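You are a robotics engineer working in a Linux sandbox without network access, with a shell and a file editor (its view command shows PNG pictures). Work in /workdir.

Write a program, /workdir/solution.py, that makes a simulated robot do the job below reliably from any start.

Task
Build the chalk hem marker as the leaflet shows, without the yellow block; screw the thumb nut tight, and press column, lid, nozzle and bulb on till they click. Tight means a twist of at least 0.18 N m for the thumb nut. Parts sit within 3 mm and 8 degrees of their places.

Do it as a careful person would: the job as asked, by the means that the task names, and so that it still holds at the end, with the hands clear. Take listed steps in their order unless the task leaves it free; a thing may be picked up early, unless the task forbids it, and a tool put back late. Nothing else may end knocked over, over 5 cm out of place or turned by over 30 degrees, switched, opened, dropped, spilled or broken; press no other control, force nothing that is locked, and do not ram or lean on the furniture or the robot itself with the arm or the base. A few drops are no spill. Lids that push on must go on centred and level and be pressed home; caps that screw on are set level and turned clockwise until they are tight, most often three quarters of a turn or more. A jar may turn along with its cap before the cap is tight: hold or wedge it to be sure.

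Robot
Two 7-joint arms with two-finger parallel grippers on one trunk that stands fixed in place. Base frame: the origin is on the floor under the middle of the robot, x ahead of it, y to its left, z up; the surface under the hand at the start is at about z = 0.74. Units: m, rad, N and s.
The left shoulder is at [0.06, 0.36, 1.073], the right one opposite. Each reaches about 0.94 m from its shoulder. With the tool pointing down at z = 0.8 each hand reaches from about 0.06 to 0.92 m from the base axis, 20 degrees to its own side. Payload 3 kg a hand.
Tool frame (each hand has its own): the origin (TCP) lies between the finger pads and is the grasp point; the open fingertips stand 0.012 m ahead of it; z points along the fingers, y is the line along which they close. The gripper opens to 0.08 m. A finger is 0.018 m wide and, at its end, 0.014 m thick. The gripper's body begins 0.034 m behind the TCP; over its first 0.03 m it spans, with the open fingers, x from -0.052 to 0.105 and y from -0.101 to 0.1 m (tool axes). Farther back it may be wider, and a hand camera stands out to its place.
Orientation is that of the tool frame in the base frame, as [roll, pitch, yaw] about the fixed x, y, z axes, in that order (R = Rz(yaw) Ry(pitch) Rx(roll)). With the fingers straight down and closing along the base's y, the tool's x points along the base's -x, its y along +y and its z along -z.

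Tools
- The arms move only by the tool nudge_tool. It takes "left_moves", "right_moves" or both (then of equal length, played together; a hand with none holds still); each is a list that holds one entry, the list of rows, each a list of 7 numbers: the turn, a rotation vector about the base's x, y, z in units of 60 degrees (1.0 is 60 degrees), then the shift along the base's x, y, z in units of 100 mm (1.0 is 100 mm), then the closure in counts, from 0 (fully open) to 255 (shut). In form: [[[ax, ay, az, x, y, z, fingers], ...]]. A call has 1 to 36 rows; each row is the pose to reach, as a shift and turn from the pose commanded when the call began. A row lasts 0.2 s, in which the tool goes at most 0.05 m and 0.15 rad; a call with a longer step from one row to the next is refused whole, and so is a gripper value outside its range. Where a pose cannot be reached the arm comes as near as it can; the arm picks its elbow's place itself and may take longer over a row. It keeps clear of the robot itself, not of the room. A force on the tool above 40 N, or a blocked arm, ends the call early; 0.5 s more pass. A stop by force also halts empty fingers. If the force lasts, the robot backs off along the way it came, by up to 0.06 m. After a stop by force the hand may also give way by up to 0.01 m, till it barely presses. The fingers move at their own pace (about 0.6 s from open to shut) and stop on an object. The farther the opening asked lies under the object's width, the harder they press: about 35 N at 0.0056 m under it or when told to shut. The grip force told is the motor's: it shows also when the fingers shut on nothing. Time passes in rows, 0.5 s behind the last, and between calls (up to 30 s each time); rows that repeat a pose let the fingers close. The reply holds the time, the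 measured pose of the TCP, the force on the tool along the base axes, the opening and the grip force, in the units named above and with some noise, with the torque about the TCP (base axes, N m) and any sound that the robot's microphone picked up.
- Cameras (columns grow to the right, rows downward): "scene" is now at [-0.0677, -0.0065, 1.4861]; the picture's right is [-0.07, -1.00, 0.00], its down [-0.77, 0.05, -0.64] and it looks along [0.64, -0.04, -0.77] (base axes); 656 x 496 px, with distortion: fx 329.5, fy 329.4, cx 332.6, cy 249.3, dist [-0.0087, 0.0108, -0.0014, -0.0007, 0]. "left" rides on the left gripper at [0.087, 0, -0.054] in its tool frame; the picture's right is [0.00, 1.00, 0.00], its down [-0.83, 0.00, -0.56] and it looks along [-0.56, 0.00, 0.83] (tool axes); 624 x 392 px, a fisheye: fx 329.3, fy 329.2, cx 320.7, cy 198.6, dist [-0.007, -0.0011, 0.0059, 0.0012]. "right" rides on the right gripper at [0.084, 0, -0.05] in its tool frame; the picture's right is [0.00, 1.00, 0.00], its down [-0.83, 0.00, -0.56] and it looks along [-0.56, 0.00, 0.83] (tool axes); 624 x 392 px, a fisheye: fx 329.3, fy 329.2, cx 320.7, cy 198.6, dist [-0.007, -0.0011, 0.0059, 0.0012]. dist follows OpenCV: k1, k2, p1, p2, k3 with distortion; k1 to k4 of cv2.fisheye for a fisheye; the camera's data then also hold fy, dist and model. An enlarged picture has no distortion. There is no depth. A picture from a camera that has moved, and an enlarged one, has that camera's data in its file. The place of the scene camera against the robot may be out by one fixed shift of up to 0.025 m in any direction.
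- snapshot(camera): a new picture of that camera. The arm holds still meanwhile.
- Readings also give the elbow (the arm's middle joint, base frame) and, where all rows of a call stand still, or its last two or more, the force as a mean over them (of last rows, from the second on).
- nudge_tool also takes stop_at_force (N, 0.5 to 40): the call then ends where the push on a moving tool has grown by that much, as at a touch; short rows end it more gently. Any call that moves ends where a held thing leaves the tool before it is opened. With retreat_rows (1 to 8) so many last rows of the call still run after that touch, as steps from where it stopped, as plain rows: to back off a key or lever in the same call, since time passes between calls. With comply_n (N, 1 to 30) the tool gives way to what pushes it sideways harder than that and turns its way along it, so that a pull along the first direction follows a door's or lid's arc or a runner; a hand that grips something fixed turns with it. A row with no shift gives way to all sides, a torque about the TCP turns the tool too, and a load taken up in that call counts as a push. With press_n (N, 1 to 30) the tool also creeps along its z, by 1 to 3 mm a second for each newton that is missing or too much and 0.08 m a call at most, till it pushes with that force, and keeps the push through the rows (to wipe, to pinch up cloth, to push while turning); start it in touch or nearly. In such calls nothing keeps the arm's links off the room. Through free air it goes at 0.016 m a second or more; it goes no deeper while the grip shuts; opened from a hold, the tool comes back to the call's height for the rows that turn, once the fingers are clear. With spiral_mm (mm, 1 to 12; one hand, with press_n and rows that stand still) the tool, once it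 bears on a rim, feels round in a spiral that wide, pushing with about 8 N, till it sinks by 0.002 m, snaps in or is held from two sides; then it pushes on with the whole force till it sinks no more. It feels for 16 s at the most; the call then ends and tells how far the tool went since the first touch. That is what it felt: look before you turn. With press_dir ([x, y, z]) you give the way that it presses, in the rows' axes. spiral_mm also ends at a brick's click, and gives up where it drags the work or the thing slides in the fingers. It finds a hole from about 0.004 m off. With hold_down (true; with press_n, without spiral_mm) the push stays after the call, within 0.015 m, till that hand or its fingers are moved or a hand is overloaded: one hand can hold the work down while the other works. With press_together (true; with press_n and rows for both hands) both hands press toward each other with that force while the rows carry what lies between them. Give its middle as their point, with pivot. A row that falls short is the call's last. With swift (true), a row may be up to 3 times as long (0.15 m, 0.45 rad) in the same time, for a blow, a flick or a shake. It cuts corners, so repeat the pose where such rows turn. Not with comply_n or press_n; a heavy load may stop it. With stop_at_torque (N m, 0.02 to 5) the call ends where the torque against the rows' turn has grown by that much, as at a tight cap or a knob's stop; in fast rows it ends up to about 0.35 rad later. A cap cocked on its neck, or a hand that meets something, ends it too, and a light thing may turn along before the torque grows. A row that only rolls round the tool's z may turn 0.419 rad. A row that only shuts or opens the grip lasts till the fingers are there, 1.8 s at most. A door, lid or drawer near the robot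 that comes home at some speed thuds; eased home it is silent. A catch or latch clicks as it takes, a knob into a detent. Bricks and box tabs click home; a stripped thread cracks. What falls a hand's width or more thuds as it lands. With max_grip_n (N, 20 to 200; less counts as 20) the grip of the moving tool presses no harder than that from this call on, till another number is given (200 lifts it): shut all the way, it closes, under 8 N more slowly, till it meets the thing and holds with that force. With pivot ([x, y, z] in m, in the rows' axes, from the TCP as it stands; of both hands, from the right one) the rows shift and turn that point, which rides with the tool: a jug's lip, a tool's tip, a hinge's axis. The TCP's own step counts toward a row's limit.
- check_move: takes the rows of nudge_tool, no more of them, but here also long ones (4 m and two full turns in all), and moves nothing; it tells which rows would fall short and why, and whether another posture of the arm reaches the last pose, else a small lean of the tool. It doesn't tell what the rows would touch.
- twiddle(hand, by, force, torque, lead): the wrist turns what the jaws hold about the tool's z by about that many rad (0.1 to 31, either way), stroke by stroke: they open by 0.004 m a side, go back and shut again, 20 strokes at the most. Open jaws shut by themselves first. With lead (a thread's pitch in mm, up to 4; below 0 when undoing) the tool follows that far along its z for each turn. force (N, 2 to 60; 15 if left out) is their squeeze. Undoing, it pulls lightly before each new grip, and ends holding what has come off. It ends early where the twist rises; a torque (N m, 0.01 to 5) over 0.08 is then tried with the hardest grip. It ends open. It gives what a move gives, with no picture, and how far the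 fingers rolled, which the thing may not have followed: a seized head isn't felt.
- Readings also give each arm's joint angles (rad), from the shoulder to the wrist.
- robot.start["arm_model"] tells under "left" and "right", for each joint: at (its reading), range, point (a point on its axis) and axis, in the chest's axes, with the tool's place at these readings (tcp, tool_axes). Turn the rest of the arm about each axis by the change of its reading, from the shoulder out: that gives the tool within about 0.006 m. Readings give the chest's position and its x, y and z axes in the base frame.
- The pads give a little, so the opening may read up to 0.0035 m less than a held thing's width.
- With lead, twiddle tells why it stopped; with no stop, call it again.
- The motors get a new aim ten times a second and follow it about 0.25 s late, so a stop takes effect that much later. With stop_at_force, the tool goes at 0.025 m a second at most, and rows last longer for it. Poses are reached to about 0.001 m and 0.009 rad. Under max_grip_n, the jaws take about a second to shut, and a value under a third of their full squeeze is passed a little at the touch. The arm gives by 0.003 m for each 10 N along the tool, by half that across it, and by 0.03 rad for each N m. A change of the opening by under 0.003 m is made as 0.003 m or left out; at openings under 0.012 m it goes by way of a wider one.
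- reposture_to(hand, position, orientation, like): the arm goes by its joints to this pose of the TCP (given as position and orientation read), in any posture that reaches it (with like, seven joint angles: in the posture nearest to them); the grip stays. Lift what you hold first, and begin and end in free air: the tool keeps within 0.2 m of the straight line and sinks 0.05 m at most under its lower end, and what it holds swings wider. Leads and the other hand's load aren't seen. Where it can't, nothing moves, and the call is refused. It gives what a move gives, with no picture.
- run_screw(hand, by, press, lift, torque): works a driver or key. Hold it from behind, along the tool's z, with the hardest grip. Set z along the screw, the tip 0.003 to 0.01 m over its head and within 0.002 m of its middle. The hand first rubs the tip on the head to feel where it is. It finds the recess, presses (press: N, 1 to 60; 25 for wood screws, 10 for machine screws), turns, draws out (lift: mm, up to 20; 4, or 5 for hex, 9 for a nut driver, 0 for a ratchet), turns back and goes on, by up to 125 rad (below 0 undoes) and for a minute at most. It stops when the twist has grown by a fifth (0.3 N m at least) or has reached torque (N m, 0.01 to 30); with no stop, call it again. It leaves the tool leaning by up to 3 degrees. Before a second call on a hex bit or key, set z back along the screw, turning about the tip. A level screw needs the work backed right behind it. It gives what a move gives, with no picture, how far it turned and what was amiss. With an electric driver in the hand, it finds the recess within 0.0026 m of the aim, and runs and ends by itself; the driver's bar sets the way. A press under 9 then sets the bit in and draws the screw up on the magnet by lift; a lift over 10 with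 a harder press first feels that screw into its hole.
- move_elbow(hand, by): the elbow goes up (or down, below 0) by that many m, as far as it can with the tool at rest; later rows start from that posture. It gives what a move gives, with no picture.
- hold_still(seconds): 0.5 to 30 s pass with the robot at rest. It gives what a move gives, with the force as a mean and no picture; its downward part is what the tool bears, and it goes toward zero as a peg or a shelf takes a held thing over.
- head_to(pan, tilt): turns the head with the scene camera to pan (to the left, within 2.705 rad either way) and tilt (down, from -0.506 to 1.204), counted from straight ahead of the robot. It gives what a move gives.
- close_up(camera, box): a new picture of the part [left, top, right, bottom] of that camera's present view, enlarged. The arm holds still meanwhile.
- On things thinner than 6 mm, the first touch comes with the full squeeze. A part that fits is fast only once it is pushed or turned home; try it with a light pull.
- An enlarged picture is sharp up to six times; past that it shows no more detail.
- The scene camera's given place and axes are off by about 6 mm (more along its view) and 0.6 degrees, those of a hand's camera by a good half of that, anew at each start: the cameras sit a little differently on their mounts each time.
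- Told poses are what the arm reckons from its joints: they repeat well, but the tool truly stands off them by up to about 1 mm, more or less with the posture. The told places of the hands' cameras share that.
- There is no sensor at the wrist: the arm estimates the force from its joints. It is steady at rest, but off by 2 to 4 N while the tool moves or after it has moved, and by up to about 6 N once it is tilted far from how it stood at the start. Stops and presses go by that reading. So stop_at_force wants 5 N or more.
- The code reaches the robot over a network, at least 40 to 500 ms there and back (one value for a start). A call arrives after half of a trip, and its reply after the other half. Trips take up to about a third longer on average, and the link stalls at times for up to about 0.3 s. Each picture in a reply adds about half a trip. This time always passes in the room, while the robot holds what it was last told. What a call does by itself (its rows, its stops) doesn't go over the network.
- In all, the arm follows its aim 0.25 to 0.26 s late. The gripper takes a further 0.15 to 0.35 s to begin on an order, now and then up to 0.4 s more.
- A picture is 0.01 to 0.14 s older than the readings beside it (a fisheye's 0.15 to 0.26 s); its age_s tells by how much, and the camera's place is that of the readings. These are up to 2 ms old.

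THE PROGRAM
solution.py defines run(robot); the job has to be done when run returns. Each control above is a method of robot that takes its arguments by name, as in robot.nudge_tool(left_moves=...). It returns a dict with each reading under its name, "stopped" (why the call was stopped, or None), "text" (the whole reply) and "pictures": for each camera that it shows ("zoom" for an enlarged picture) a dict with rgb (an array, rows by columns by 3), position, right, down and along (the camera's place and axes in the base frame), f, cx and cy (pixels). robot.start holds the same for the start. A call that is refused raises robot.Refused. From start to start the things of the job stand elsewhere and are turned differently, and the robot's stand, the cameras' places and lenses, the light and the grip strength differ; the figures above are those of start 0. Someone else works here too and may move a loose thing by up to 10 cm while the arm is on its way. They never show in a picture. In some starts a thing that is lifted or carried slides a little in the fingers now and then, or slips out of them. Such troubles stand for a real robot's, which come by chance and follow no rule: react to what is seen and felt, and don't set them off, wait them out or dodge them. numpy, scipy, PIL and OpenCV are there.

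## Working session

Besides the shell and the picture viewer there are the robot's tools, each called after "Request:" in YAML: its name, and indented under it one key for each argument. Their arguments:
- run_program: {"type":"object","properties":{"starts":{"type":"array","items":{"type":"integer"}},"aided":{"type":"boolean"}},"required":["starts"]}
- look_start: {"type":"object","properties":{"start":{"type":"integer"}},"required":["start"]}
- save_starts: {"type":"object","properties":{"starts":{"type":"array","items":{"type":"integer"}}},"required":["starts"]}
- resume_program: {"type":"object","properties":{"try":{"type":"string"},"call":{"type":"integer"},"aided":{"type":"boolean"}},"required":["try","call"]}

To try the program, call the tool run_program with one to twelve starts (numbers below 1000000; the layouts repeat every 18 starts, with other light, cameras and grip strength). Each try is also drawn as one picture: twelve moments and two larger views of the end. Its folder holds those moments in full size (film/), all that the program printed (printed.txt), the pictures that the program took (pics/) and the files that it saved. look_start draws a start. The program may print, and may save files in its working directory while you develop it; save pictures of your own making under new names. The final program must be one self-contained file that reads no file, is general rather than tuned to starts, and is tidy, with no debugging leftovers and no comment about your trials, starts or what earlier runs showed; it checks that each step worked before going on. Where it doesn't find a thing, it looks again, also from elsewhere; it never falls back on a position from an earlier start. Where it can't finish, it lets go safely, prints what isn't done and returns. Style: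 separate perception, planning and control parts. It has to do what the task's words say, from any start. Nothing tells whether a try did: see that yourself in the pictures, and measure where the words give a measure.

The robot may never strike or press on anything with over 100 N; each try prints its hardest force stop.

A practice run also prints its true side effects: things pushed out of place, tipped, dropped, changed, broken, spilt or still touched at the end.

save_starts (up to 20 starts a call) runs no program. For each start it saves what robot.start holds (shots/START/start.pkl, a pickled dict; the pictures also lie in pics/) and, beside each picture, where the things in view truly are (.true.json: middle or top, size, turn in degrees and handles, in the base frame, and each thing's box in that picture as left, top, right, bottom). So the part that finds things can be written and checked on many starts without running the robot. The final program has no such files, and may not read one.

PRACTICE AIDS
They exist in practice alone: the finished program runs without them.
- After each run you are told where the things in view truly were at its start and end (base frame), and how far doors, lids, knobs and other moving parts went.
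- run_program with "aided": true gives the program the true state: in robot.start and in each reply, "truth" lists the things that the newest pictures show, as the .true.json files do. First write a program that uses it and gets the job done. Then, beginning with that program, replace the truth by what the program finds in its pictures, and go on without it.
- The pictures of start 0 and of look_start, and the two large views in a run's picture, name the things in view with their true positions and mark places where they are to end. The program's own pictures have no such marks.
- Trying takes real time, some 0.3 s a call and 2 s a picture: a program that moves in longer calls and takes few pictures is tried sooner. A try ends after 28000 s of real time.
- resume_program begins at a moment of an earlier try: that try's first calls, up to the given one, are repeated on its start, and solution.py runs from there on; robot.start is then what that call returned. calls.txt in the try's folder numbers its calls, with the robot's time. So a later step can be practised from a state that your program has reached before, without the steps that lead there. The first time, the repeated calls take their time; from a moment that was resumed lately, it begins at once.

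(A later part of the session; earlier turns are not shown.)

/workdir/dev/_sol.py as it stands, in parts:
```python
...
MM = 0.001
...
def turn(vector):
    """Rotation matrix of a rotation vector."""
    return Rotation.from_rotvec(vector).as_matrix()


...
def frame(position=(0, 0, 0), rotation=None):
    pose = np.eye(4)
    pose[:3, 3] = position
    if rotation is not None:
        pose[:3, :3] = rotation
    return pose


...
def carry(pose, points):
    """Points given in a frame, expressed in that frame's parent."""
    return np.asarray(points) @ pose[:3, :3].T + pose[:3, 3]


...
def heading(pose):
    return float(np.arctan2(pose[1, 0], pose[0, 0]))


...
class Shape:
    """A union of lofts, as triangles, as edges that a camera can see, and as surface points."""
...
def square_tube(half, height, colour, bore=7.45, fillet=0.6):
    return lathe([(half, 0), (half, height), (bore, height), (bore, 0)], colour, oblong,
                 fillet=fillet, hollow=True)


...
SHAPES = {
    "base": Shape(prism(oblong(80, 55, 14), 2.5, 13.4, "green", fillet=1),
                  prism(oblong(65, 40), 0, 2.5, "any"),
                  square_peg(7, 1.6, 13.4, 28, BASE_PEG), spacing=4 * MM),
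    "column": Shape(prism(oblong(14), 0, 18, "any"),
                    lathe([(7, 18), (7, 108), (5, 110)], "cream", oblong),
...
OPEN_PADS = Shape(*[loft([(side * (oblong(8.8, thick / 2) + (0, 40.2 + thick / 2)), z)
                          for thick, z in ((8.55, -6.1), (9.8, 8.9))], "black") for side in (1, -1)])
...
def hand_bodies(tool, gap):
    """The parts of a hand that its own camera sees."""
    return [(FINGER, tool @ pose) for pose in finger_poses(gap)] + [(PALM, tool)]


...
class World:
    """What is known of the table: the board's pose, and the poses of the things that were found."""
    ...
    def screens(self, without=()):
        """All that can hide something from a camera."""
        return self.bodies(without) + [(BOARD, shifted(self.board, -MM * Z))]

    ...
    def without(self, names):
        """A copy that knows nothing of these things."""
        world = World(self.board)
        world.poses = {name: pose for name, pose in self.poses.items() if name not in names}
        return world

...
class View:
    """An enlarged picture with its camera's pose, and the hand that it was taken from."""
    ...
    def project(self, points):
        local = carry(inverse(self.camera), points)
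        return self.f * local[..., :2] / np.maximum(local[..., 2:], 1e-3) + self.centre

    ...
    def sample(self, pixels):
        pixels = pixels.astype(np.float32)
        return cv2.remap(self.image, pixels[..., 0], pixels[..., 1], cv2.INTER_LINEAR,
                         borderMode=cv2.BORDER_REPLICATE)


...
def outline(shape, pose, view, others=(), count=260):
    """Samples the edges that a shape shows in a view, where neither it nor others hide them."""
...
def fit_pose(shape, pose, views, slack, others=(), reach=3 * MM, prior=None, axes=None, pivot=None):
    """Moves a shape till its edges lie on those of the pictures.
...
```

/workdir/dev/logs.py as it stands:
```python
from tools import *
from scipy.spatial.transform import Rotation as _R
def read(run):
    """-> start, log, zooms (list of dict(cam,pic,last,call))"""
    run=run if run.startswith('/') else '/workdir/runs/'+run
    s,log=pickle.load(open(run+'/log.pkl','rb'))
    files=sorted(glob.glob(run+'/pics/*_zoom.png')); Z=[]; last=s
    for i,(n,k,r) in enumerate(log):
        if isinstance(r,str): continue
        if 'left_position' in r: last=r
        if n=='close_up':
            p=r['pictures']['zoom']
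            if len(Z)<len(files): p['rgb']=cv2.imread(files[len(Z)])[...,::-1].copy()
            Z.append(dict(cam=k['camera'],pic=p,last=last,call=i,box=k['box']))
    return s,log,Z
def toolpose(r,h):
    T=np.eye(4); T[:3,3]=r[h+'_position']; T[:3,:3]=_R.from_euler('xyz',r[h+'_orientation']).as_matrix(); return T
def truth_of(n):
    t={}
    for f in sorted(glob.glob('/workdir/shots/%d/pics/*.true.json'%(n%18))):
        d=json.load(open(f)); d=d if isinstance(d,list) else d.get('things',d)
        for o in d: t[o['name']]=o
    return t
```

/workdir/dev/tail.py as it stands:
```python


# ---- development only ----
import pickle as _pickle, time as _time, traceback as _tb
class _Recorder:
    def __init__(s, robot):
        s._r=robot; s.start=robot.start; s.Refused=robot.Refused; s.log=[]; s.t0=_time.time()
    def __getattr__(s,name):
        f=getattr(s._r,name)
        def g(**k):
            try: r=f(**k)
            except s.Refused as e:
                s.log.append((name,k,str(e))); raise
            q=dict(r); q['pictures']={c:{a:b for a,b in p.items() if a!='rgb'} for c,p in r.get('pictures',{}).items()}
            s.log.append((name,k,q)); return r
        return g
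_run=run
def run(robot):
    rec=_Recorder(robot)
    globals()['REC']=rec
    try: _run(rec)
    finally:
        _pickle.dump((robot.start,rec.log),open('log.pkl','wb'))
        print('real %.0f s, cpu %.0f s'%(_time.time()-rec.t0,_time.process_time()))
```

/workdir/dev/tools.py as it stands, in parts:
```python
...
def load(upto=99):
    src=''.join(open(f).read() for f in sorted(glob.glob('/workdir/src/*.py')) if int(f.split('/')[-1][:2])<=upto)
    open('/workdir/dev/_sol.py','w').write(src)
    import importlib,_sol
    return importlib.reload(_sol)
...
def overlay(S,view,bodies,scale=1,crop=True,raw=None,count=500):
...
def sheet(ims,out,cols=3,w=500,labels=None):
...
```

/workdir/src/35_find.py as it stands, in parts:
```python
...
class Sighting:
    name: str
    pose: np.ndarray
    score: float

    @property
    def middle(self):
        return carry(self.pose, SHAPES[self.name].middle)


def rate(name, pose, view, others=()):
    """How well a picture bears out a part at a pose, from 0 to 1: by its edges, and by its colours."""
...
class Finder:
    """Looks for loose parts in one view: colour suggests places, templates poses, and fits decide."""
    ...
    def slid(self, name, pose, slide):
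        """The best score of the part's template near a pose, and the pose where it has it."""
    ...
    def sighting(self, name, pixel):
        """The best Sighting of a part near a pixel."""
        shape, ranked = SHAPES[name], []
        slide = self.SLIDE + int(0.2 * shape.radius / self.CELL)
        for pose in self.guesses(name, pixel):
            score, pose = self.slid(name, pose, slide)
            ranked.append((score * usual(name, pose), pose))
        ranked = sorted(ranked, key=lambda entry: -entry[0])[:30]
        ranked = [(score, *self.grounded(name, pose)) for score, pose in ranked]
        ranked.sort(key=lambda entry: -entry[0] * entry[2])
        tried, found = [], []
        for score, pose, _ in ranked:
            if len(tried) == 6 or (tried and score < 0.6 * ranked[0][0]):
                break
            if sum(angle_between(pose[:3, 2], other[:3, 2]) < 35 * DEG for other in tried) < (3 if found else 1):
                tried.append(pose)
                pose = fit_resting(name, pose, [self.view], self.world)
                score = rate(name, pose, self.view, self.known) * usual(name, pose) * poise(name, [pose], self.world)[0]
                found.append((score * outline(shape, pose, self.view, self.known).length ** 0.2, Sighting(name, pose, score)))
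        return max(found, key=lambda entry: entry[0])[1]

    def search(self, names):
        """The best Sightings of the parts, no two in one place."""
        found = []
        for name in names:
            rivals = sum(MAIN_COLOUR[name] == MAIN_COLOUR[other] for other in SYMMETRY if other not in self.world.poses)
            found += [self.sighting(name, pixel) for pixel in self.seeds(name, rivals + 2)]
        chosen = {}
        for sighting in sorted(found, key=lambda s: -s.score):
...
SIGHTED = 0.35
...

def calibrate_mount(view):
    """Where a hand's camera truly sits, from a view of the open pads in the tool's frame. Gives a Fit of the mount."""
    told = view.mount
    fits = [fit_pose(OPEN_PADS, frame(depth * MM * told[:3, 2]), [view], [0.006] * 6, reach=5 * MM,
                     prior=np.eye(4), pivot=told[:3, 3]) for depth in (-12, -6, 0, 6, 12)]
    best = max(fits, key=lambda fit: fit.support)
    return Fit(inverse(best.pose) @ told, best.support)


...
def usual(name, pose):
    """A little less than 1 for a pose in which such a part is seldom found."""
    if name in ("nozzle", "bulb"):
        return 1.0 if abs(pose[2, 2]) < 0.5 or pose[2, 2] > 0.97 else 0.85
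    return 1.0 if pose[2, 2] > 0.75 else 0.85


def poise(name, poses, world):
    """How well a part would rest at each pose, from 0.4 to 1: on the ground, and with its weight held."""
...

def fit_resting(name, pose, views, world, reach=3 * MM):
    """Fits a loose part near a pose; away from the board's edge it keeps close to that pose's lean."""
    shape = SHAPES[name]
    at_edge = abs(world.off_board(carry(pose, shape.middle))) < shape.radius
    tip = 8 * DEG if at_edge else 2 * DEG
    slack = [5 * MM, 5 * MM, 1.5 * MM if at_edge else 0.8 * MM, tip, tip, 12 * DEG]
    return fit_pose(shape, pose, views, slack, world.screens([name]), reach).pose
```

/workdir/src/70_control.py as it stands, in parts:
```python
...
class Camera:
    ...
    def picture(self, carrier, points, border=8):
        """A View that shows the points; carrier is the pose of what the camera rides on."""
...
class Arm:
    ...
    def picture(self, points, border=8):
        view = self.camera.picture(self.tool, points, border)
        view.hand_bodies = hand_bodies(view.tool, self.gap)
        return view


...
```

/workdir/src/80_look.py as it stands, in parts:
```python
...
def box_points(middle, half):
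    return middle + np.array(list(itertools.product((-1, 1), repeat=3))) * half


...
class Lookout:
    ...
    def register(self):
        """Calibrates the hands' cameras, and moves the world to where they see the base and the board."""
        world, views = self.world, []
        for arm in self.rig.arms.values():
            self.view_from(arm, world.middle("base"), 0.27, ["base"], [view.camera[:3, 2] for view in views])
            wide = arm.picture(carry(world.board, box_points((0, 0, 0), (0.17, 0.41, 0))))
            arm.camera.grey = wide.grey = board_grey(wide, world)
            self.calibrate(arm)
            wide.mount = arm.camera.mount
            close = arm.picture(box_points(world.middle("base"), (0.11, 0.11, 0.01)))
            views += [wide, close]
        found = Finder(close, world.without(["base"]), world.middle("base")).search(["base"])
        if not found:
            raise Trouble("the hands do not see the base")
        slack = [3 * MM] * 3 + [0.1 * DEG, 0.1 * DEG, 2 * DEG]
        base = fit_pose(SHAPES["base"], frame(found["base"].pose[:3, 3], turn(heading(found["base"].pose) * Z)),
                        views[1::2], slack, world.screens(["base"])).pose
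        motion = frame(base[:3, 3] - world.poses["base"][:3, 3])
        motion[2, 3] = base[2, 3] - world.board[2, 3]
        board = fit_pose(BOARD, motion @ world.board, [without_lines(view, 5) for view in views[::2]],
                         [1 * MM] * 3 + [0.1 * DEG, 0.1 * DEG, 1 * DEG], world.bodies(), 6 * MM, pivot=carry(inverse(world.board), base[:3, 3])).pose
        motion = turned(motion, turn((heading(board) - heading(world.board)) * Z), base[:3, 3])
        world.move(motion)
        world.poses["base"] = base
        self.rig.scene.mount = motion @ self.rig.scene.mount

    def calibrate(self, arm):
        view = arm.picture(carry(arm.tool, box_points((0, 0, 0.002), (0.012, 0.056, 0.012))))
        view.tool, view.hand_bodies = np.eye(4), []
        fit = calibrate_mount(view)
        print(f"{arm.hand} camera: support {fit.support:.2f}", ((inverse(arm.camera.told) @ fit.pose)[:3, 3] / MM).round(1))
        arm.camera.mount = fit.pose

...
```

View /workdir/dev/a.png

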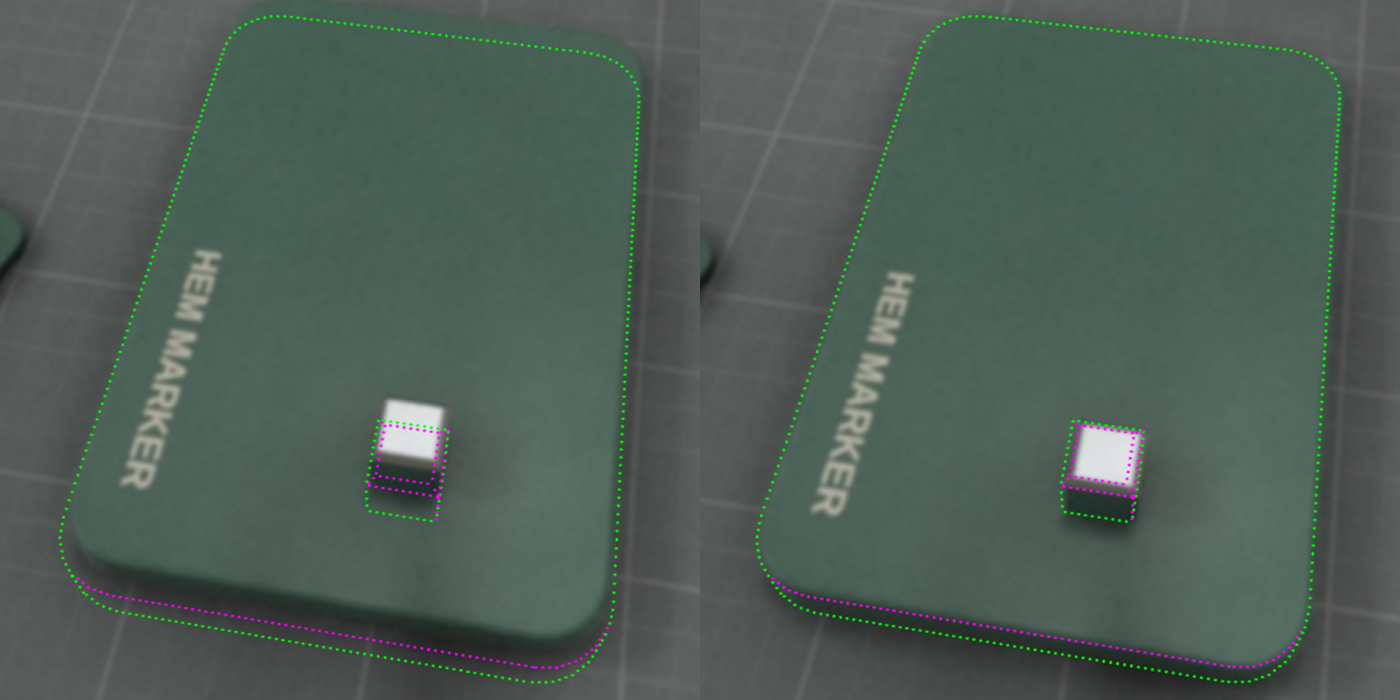

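```bash
cd /workdir && python3 - <<'E'
s=open('src/35_find.py').read()
s=s.replace('''def fit_resting(name, pose, views, world, reach=3 * MM):''','''def fit_resting(name, pose, views, world):''')
s=s.replace('''world.screens([name]), reach).pose''','''world.screens([name]), 2 * MM + 0.06 * shape.radius).pose''')
s=s.replace('''                tried.append(pose)
                pose = fit_resting(name, pose, [self.view], self.world)
                score = rate(name, pose, self.view, self.known) * usual(name, pose) * poise(name, [pose], self.world)[0]
                found.append((score * outline(shape, pose, self.view, self.known).length ** 0.2, Sighting(name, pose, score)))
        return max(found, key=lambda entry: entry[0])[1]
''','''                tried.append(pose)
                found.append(self.fitted(name, pose))
        return max(found, key=lambda sighting: sighting.worth)

    def fitted(self, name, pose):
        pose = fit_resting(name, pose, [self.view], self.world)
        score = rate(name, pose, self.view, self.known) * usual(name, pose) * poise(name, [pose], self.world)[0]
        return Sighting(name, pose, score, score * outline(SHAPES[name], pose, self.view, self.known).length ** 0.2)

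    def again(self, name, pose):
        """The Sighting of a part that is thought to be near a pose."""
        return self.fitted(name, self.slid(name, pose, 8)[1])
''')
s=s.replace('''    score: float

    @property
    def middle''','''    score: float
    worth: float    # the score with a bonus for explaining more of the picture

    @property
    def middle''')
s=s.replace('''def calibrate_mount(view):
    """Where a hand's camera truly sits, from a view of the open pads in the tool's frame. Gives a Fit of the mount."""
    told = view.mount
    fits = [fit_pose(OPEN_PADS, frame(depth * MM * told[:3, 2]), [view], [0.006] * 6, reach=5 * MM,''','''def calibrate_mount(views):
    """Where a hand's camera truly sits, from views of the open pads in the tool's frame. Gives a Fit of the mount."""
    told = views[0].mount
    fits = [fit_pose(OPEN_PADS, frame(depth * MM * told[:3, 2]), views, [0.006] * 6, reach=5 * MM,''')
s=s.replace('''def calibrate_mount''','''def locate(name, view, world):
    """The Sighting of a part in a view of its last known place, or None."""
    finder = Finder(view, world.without([name]), world.middle(name))
    found = [finder.again(name, world.poses[name]), *finder.search([name]).values()]
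    best = max(found, key=lambda sighting: sighting.worth)
    return best if best.score > SIGHTED else None


def calibrate_mount''',1)
open('src/35_find.py','w').write(s)
s=open('src/80_look.py').read()
s=s.replace('''Finder(close, world.without(["base"]), world.middle("base")).search(["base"])''','''locate("base", close, world)''').replace('found["base"].pose','found.pose')
s=s.replace('''        view = arm.picture(carry(arm.tool, box_points((0, 0, 0.002), (0.012, 0.056, 0.012))))
        view.tool, view.hand_bodies = np.eye(4), []
        fit = calibrate_mount(view)
''','''        views = [arm.picture(carry(arm.tool, box_points((0, y, 0.002), (0.012, 0.012, 0.012))), 14) for y in (-0.045, 0.045)]
        for view in views:
            view.tool, view.hand_bodies = np.eye(4), []
        fit = calibrate_mount(views)
''')
open('src/80_look.py','w').write(s)
E
./build.sh dev/x_parts.py dev/tail.py
cd dev; cat > t.py <<'E'
from logs import *
S=load(49)
from _sol import *
def parts(run):
    s,log,Zs=read(run); rec,board,poses=pickle.load(open('/workdir/runs/%s/parts.pkl'%run,'rb'))
    w=World(board); w.poses.update(poses); out=[]
    for name,h,i,tool,mount,grey,gap in rec:
        out.append((name,h,View(log[i][2]['pictures']['zoom'],tool,mount,grey,hand_bodies(tool,gap))))
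    return w,out
if __name__=='__main__':
    w,out=parts(sys.argv[1]); ims=[];lab=[]
    for name,h,v in out:
        t=time.time(); s=locate(name,v,w); lab.append('%s %.2f'%(name,s.score if s else 0))
        print(lab[-1],s and ((s.middle-w.middle(name))*1e3).round(1),'%.1fs'%(time.time()-t),end=' | ')
        ims.append(overlay(S,v,[(SHAPES[name],s.pose if s else w.poses[name])],1,count=120))
    sheet(ims,'a.png',8,230,lab)
E
cp t.py parts.py; export OMP_NUM_THREADS=1 OPENBLAS_NUM_THREADS=1; python3 parts.py 009_start0
```

```text
lid 0.46 [ 0.4 -0.5  1.2] 0.2s | lid 0.72 [ 0.6 -0.9  1. ] 0.2s | lid 0.85 [-0.  -0.9  1. ] 0.2s | nozzle 0.92 [-0.6 -1.   1.3] 0.6s | nozzle 0.87 [-0.4 -0.7  0.4] 0.7s | nozzle 0.87 [-0.8 -1.   0.6] 0.6s | nozzle 0.97 [-0.7 -0.4  1.2] 0.5s | sieve 0.72 [-0.6 -0.5  2.1] 0.4s | sieve 0.74 [ 0.  -0.7  1.6] 0.3s | sieve 0.77 [-0.6 -1.5  1.8] 0.3s | pipe 0.55 [1.6 0.2 0.4] 0.4s | pipe 0.76 [-1.3 -0.7  0.3] 0.4s | pipe 0.55 [-1.2  2.9 -1.2] 0.5s | jar 0.67 [-0.1  0.1  2. ] 0.4s | jar 0.73 [ 0.7 -0.1  1.9] 0.3s | jar 0.71 [ 0.1 -0.5  1.9] 0.3s | bulb 0.99 [ 0.8 -1.   0.7] 0.5s | bulb 0.96 [-0.  -0.8  1. ] 0.5s | bulb 0.99 [ 0.4 -2.5 -0.1] 0.4s | carriage 0.57 [ 2.  -1.9  0.4] 0.9s | carriage 0.00 None 0.6s | carriage 0.38 [ 4.9 -0.2  0.5] 0.5s | carriage 0.48 [ 1.  -1.   0.5] 0.9s | sleeve 0.86 [1.1 0.5 0.7] 0.3s | sleeve 0.77 [-0.5  1.5  0.3] 0.3s | sleeve 0.85 [-0.1  1.1  0.9] 0.3s | column 0.85 [-0.6  1.6  1.5] 0.3s | column 0.90 [1.  2.1 1.5] 0.4s | column 0.93 [0.2 2.8 1.1] 0.7s | nut 0.62 [0.1 0.4 0.6] 0.1s | nut 0.79 [-0.4  1.7  0.9] 0.1s | nut 0.75 [0.1 2.4 0.7] 0.1s | blue block 0.94 [0.4 0.4 0.7] 0.3s | blue block 0.63 [1.2 2.4 1.4] 0.3s | blue block 0.85 [0.  1.9 0.8] 0.3s | red block 0.75 [-0.7  0.6  1.5] 0.2s | red block 0.79 [-0.5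  1.7  1.2] 0.2s | red block 0.84 [0.3 2.2 1.5] 0.3s | 
```

View /workdir/dev/a.png

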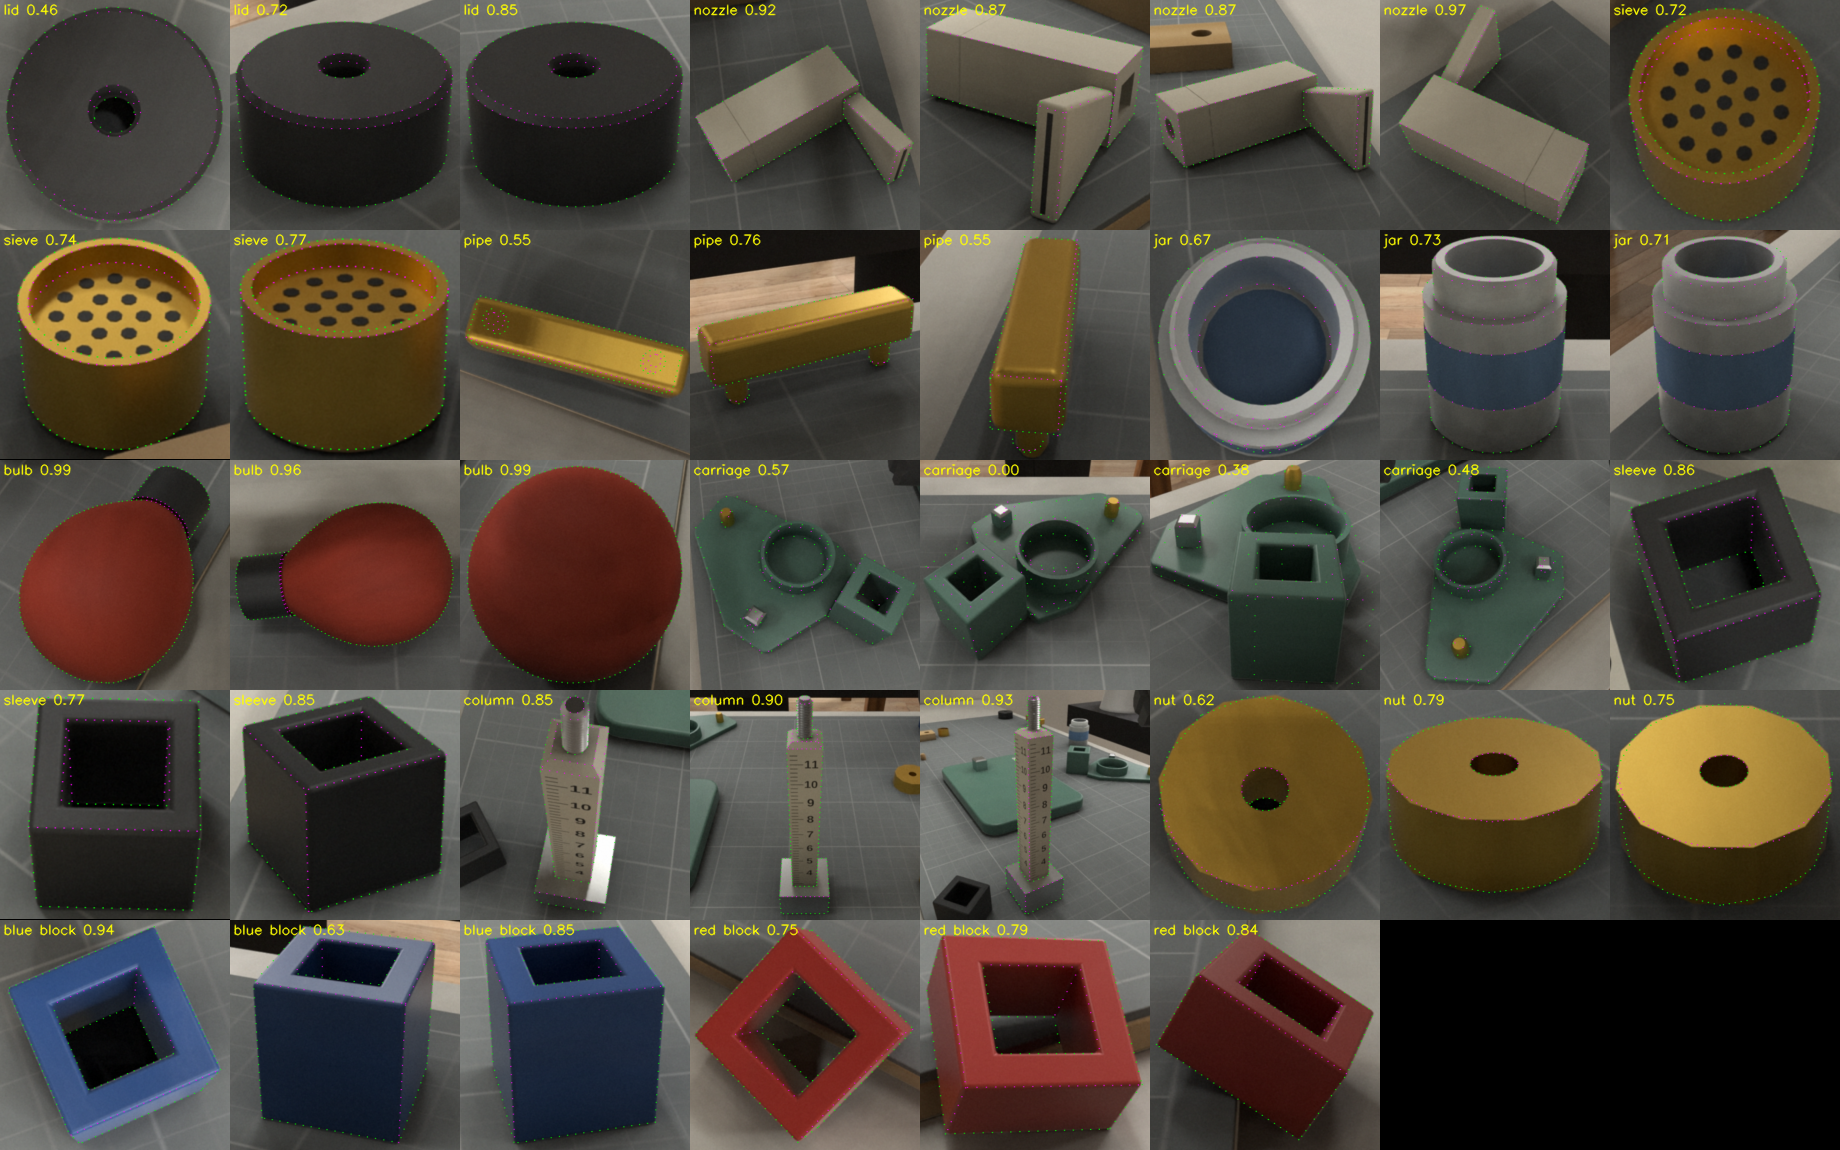

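```bash
cd /workdir/dev && cat > t.py <<'E'
from parts import *
ims=[]
for run in ('009_start0','009_start14'):
    w,out=parts(run)
    ims+=[v.image.clip(0,255).astype(np.uint8) for n,h,v in out if n=='carriage']
sheet([ims[k] for k in (0,1,3,4,5,6)],'a.png',3,600)
E
python3 t.py
```

```text
(no output)
```

View /workdir/dev/a.png

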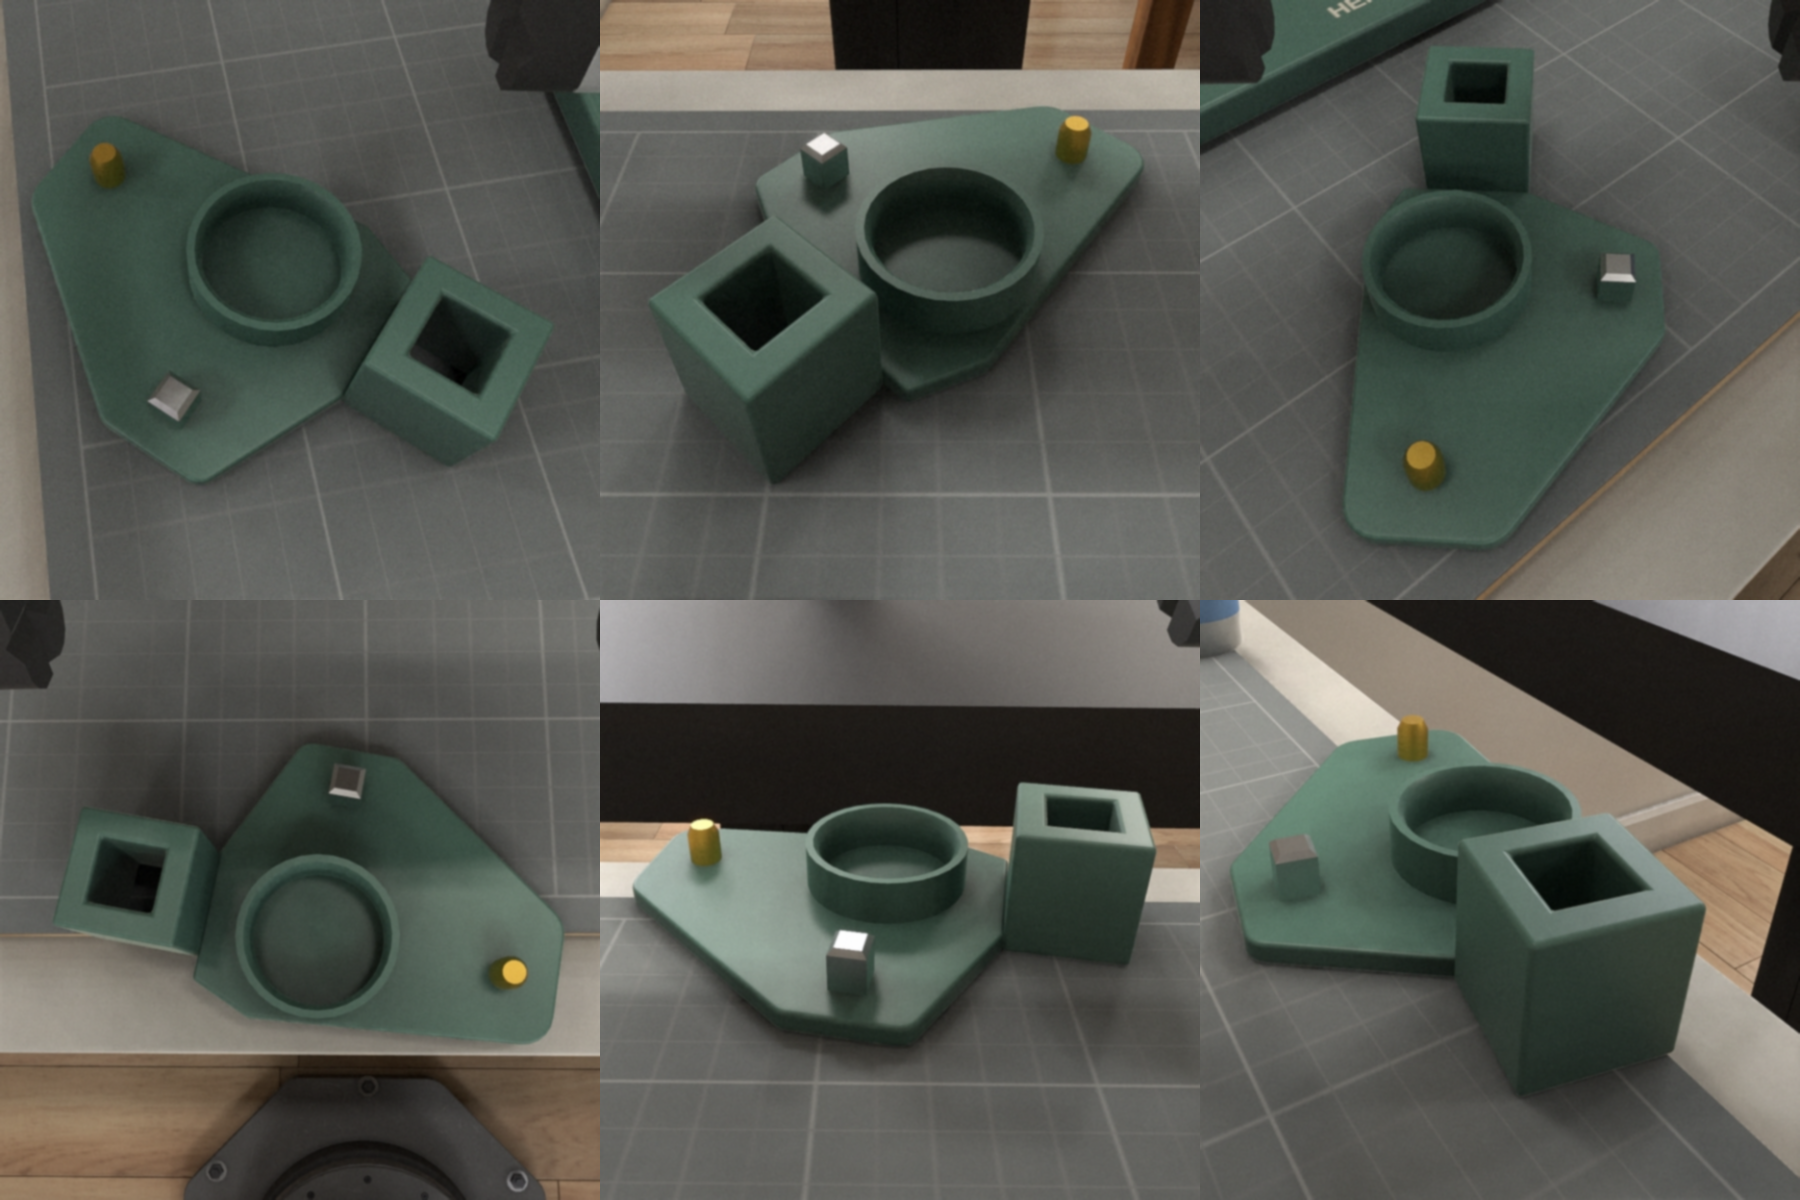

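```bash
cd /workdir/dev && cat > t.py <<'E'
from parts import *
w,out=parts('009_start0'); vs=[v for n,h,v in out if n=='carriage']
tube=Shape(square_tube(14,30,'green',fillet=.8))
T=w.poses['carriage']; T=frame(np.r_[T[:2,3],.7495],turn(heading(T)*Z))
f=fit_pose(tube,T,vs,[.005,.005,.001,.002,.002,.1],reach=.005); T=f.pose; print(f.support,T.round(4))
ims=[]
for v,z in ((vs[0],5),(vs[0],15),(vs[3],5),(vs[3],15)):
    xs=np.arange(-115,25,1/6); ys=np.arange(35,-60,-1/6)
    P=np.stack(np.broadcast_arrays(xs[None],ys[:,None],z),-1)*1e-3
    im=np.clip(v.sample(v.project(carry(T,P)))*1.6,0,255).astype(np.uint8)
    for x in range(-110,25,10):
        c=int((x+115)*6); im[::4,c]=(255,255,0); cv2.putText(im,str(x),(c-10,12),0,.4,(255,255,255))
    for y in range(-50,35,10):
        r=int((35-y)*6); im[r,::4]=(255,255,0); cv2.putText(im,str(y),(2,r),0,.4,(255,255,255))
    ims.append(im)
cv2.imwrite('a.png',np.vstack([np.hstack(ims[:2]),np.hstack(ims[2:])])[...,::-1])
E
python3 t.py
```

```text
0.7582174193453636 [[ 7.306e-01  6.828e-01 -4.000e-04  4.780e-01]
 [-6.828e-01  7.306e-01  3.000e-04 -3.910e-02]
 [ 5.000e-04  1.000e-04  1.000e+00  7.488e-01]
 [ 0.000e+00  0.000e+00  0.000e+00  1.000e+00]]
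```

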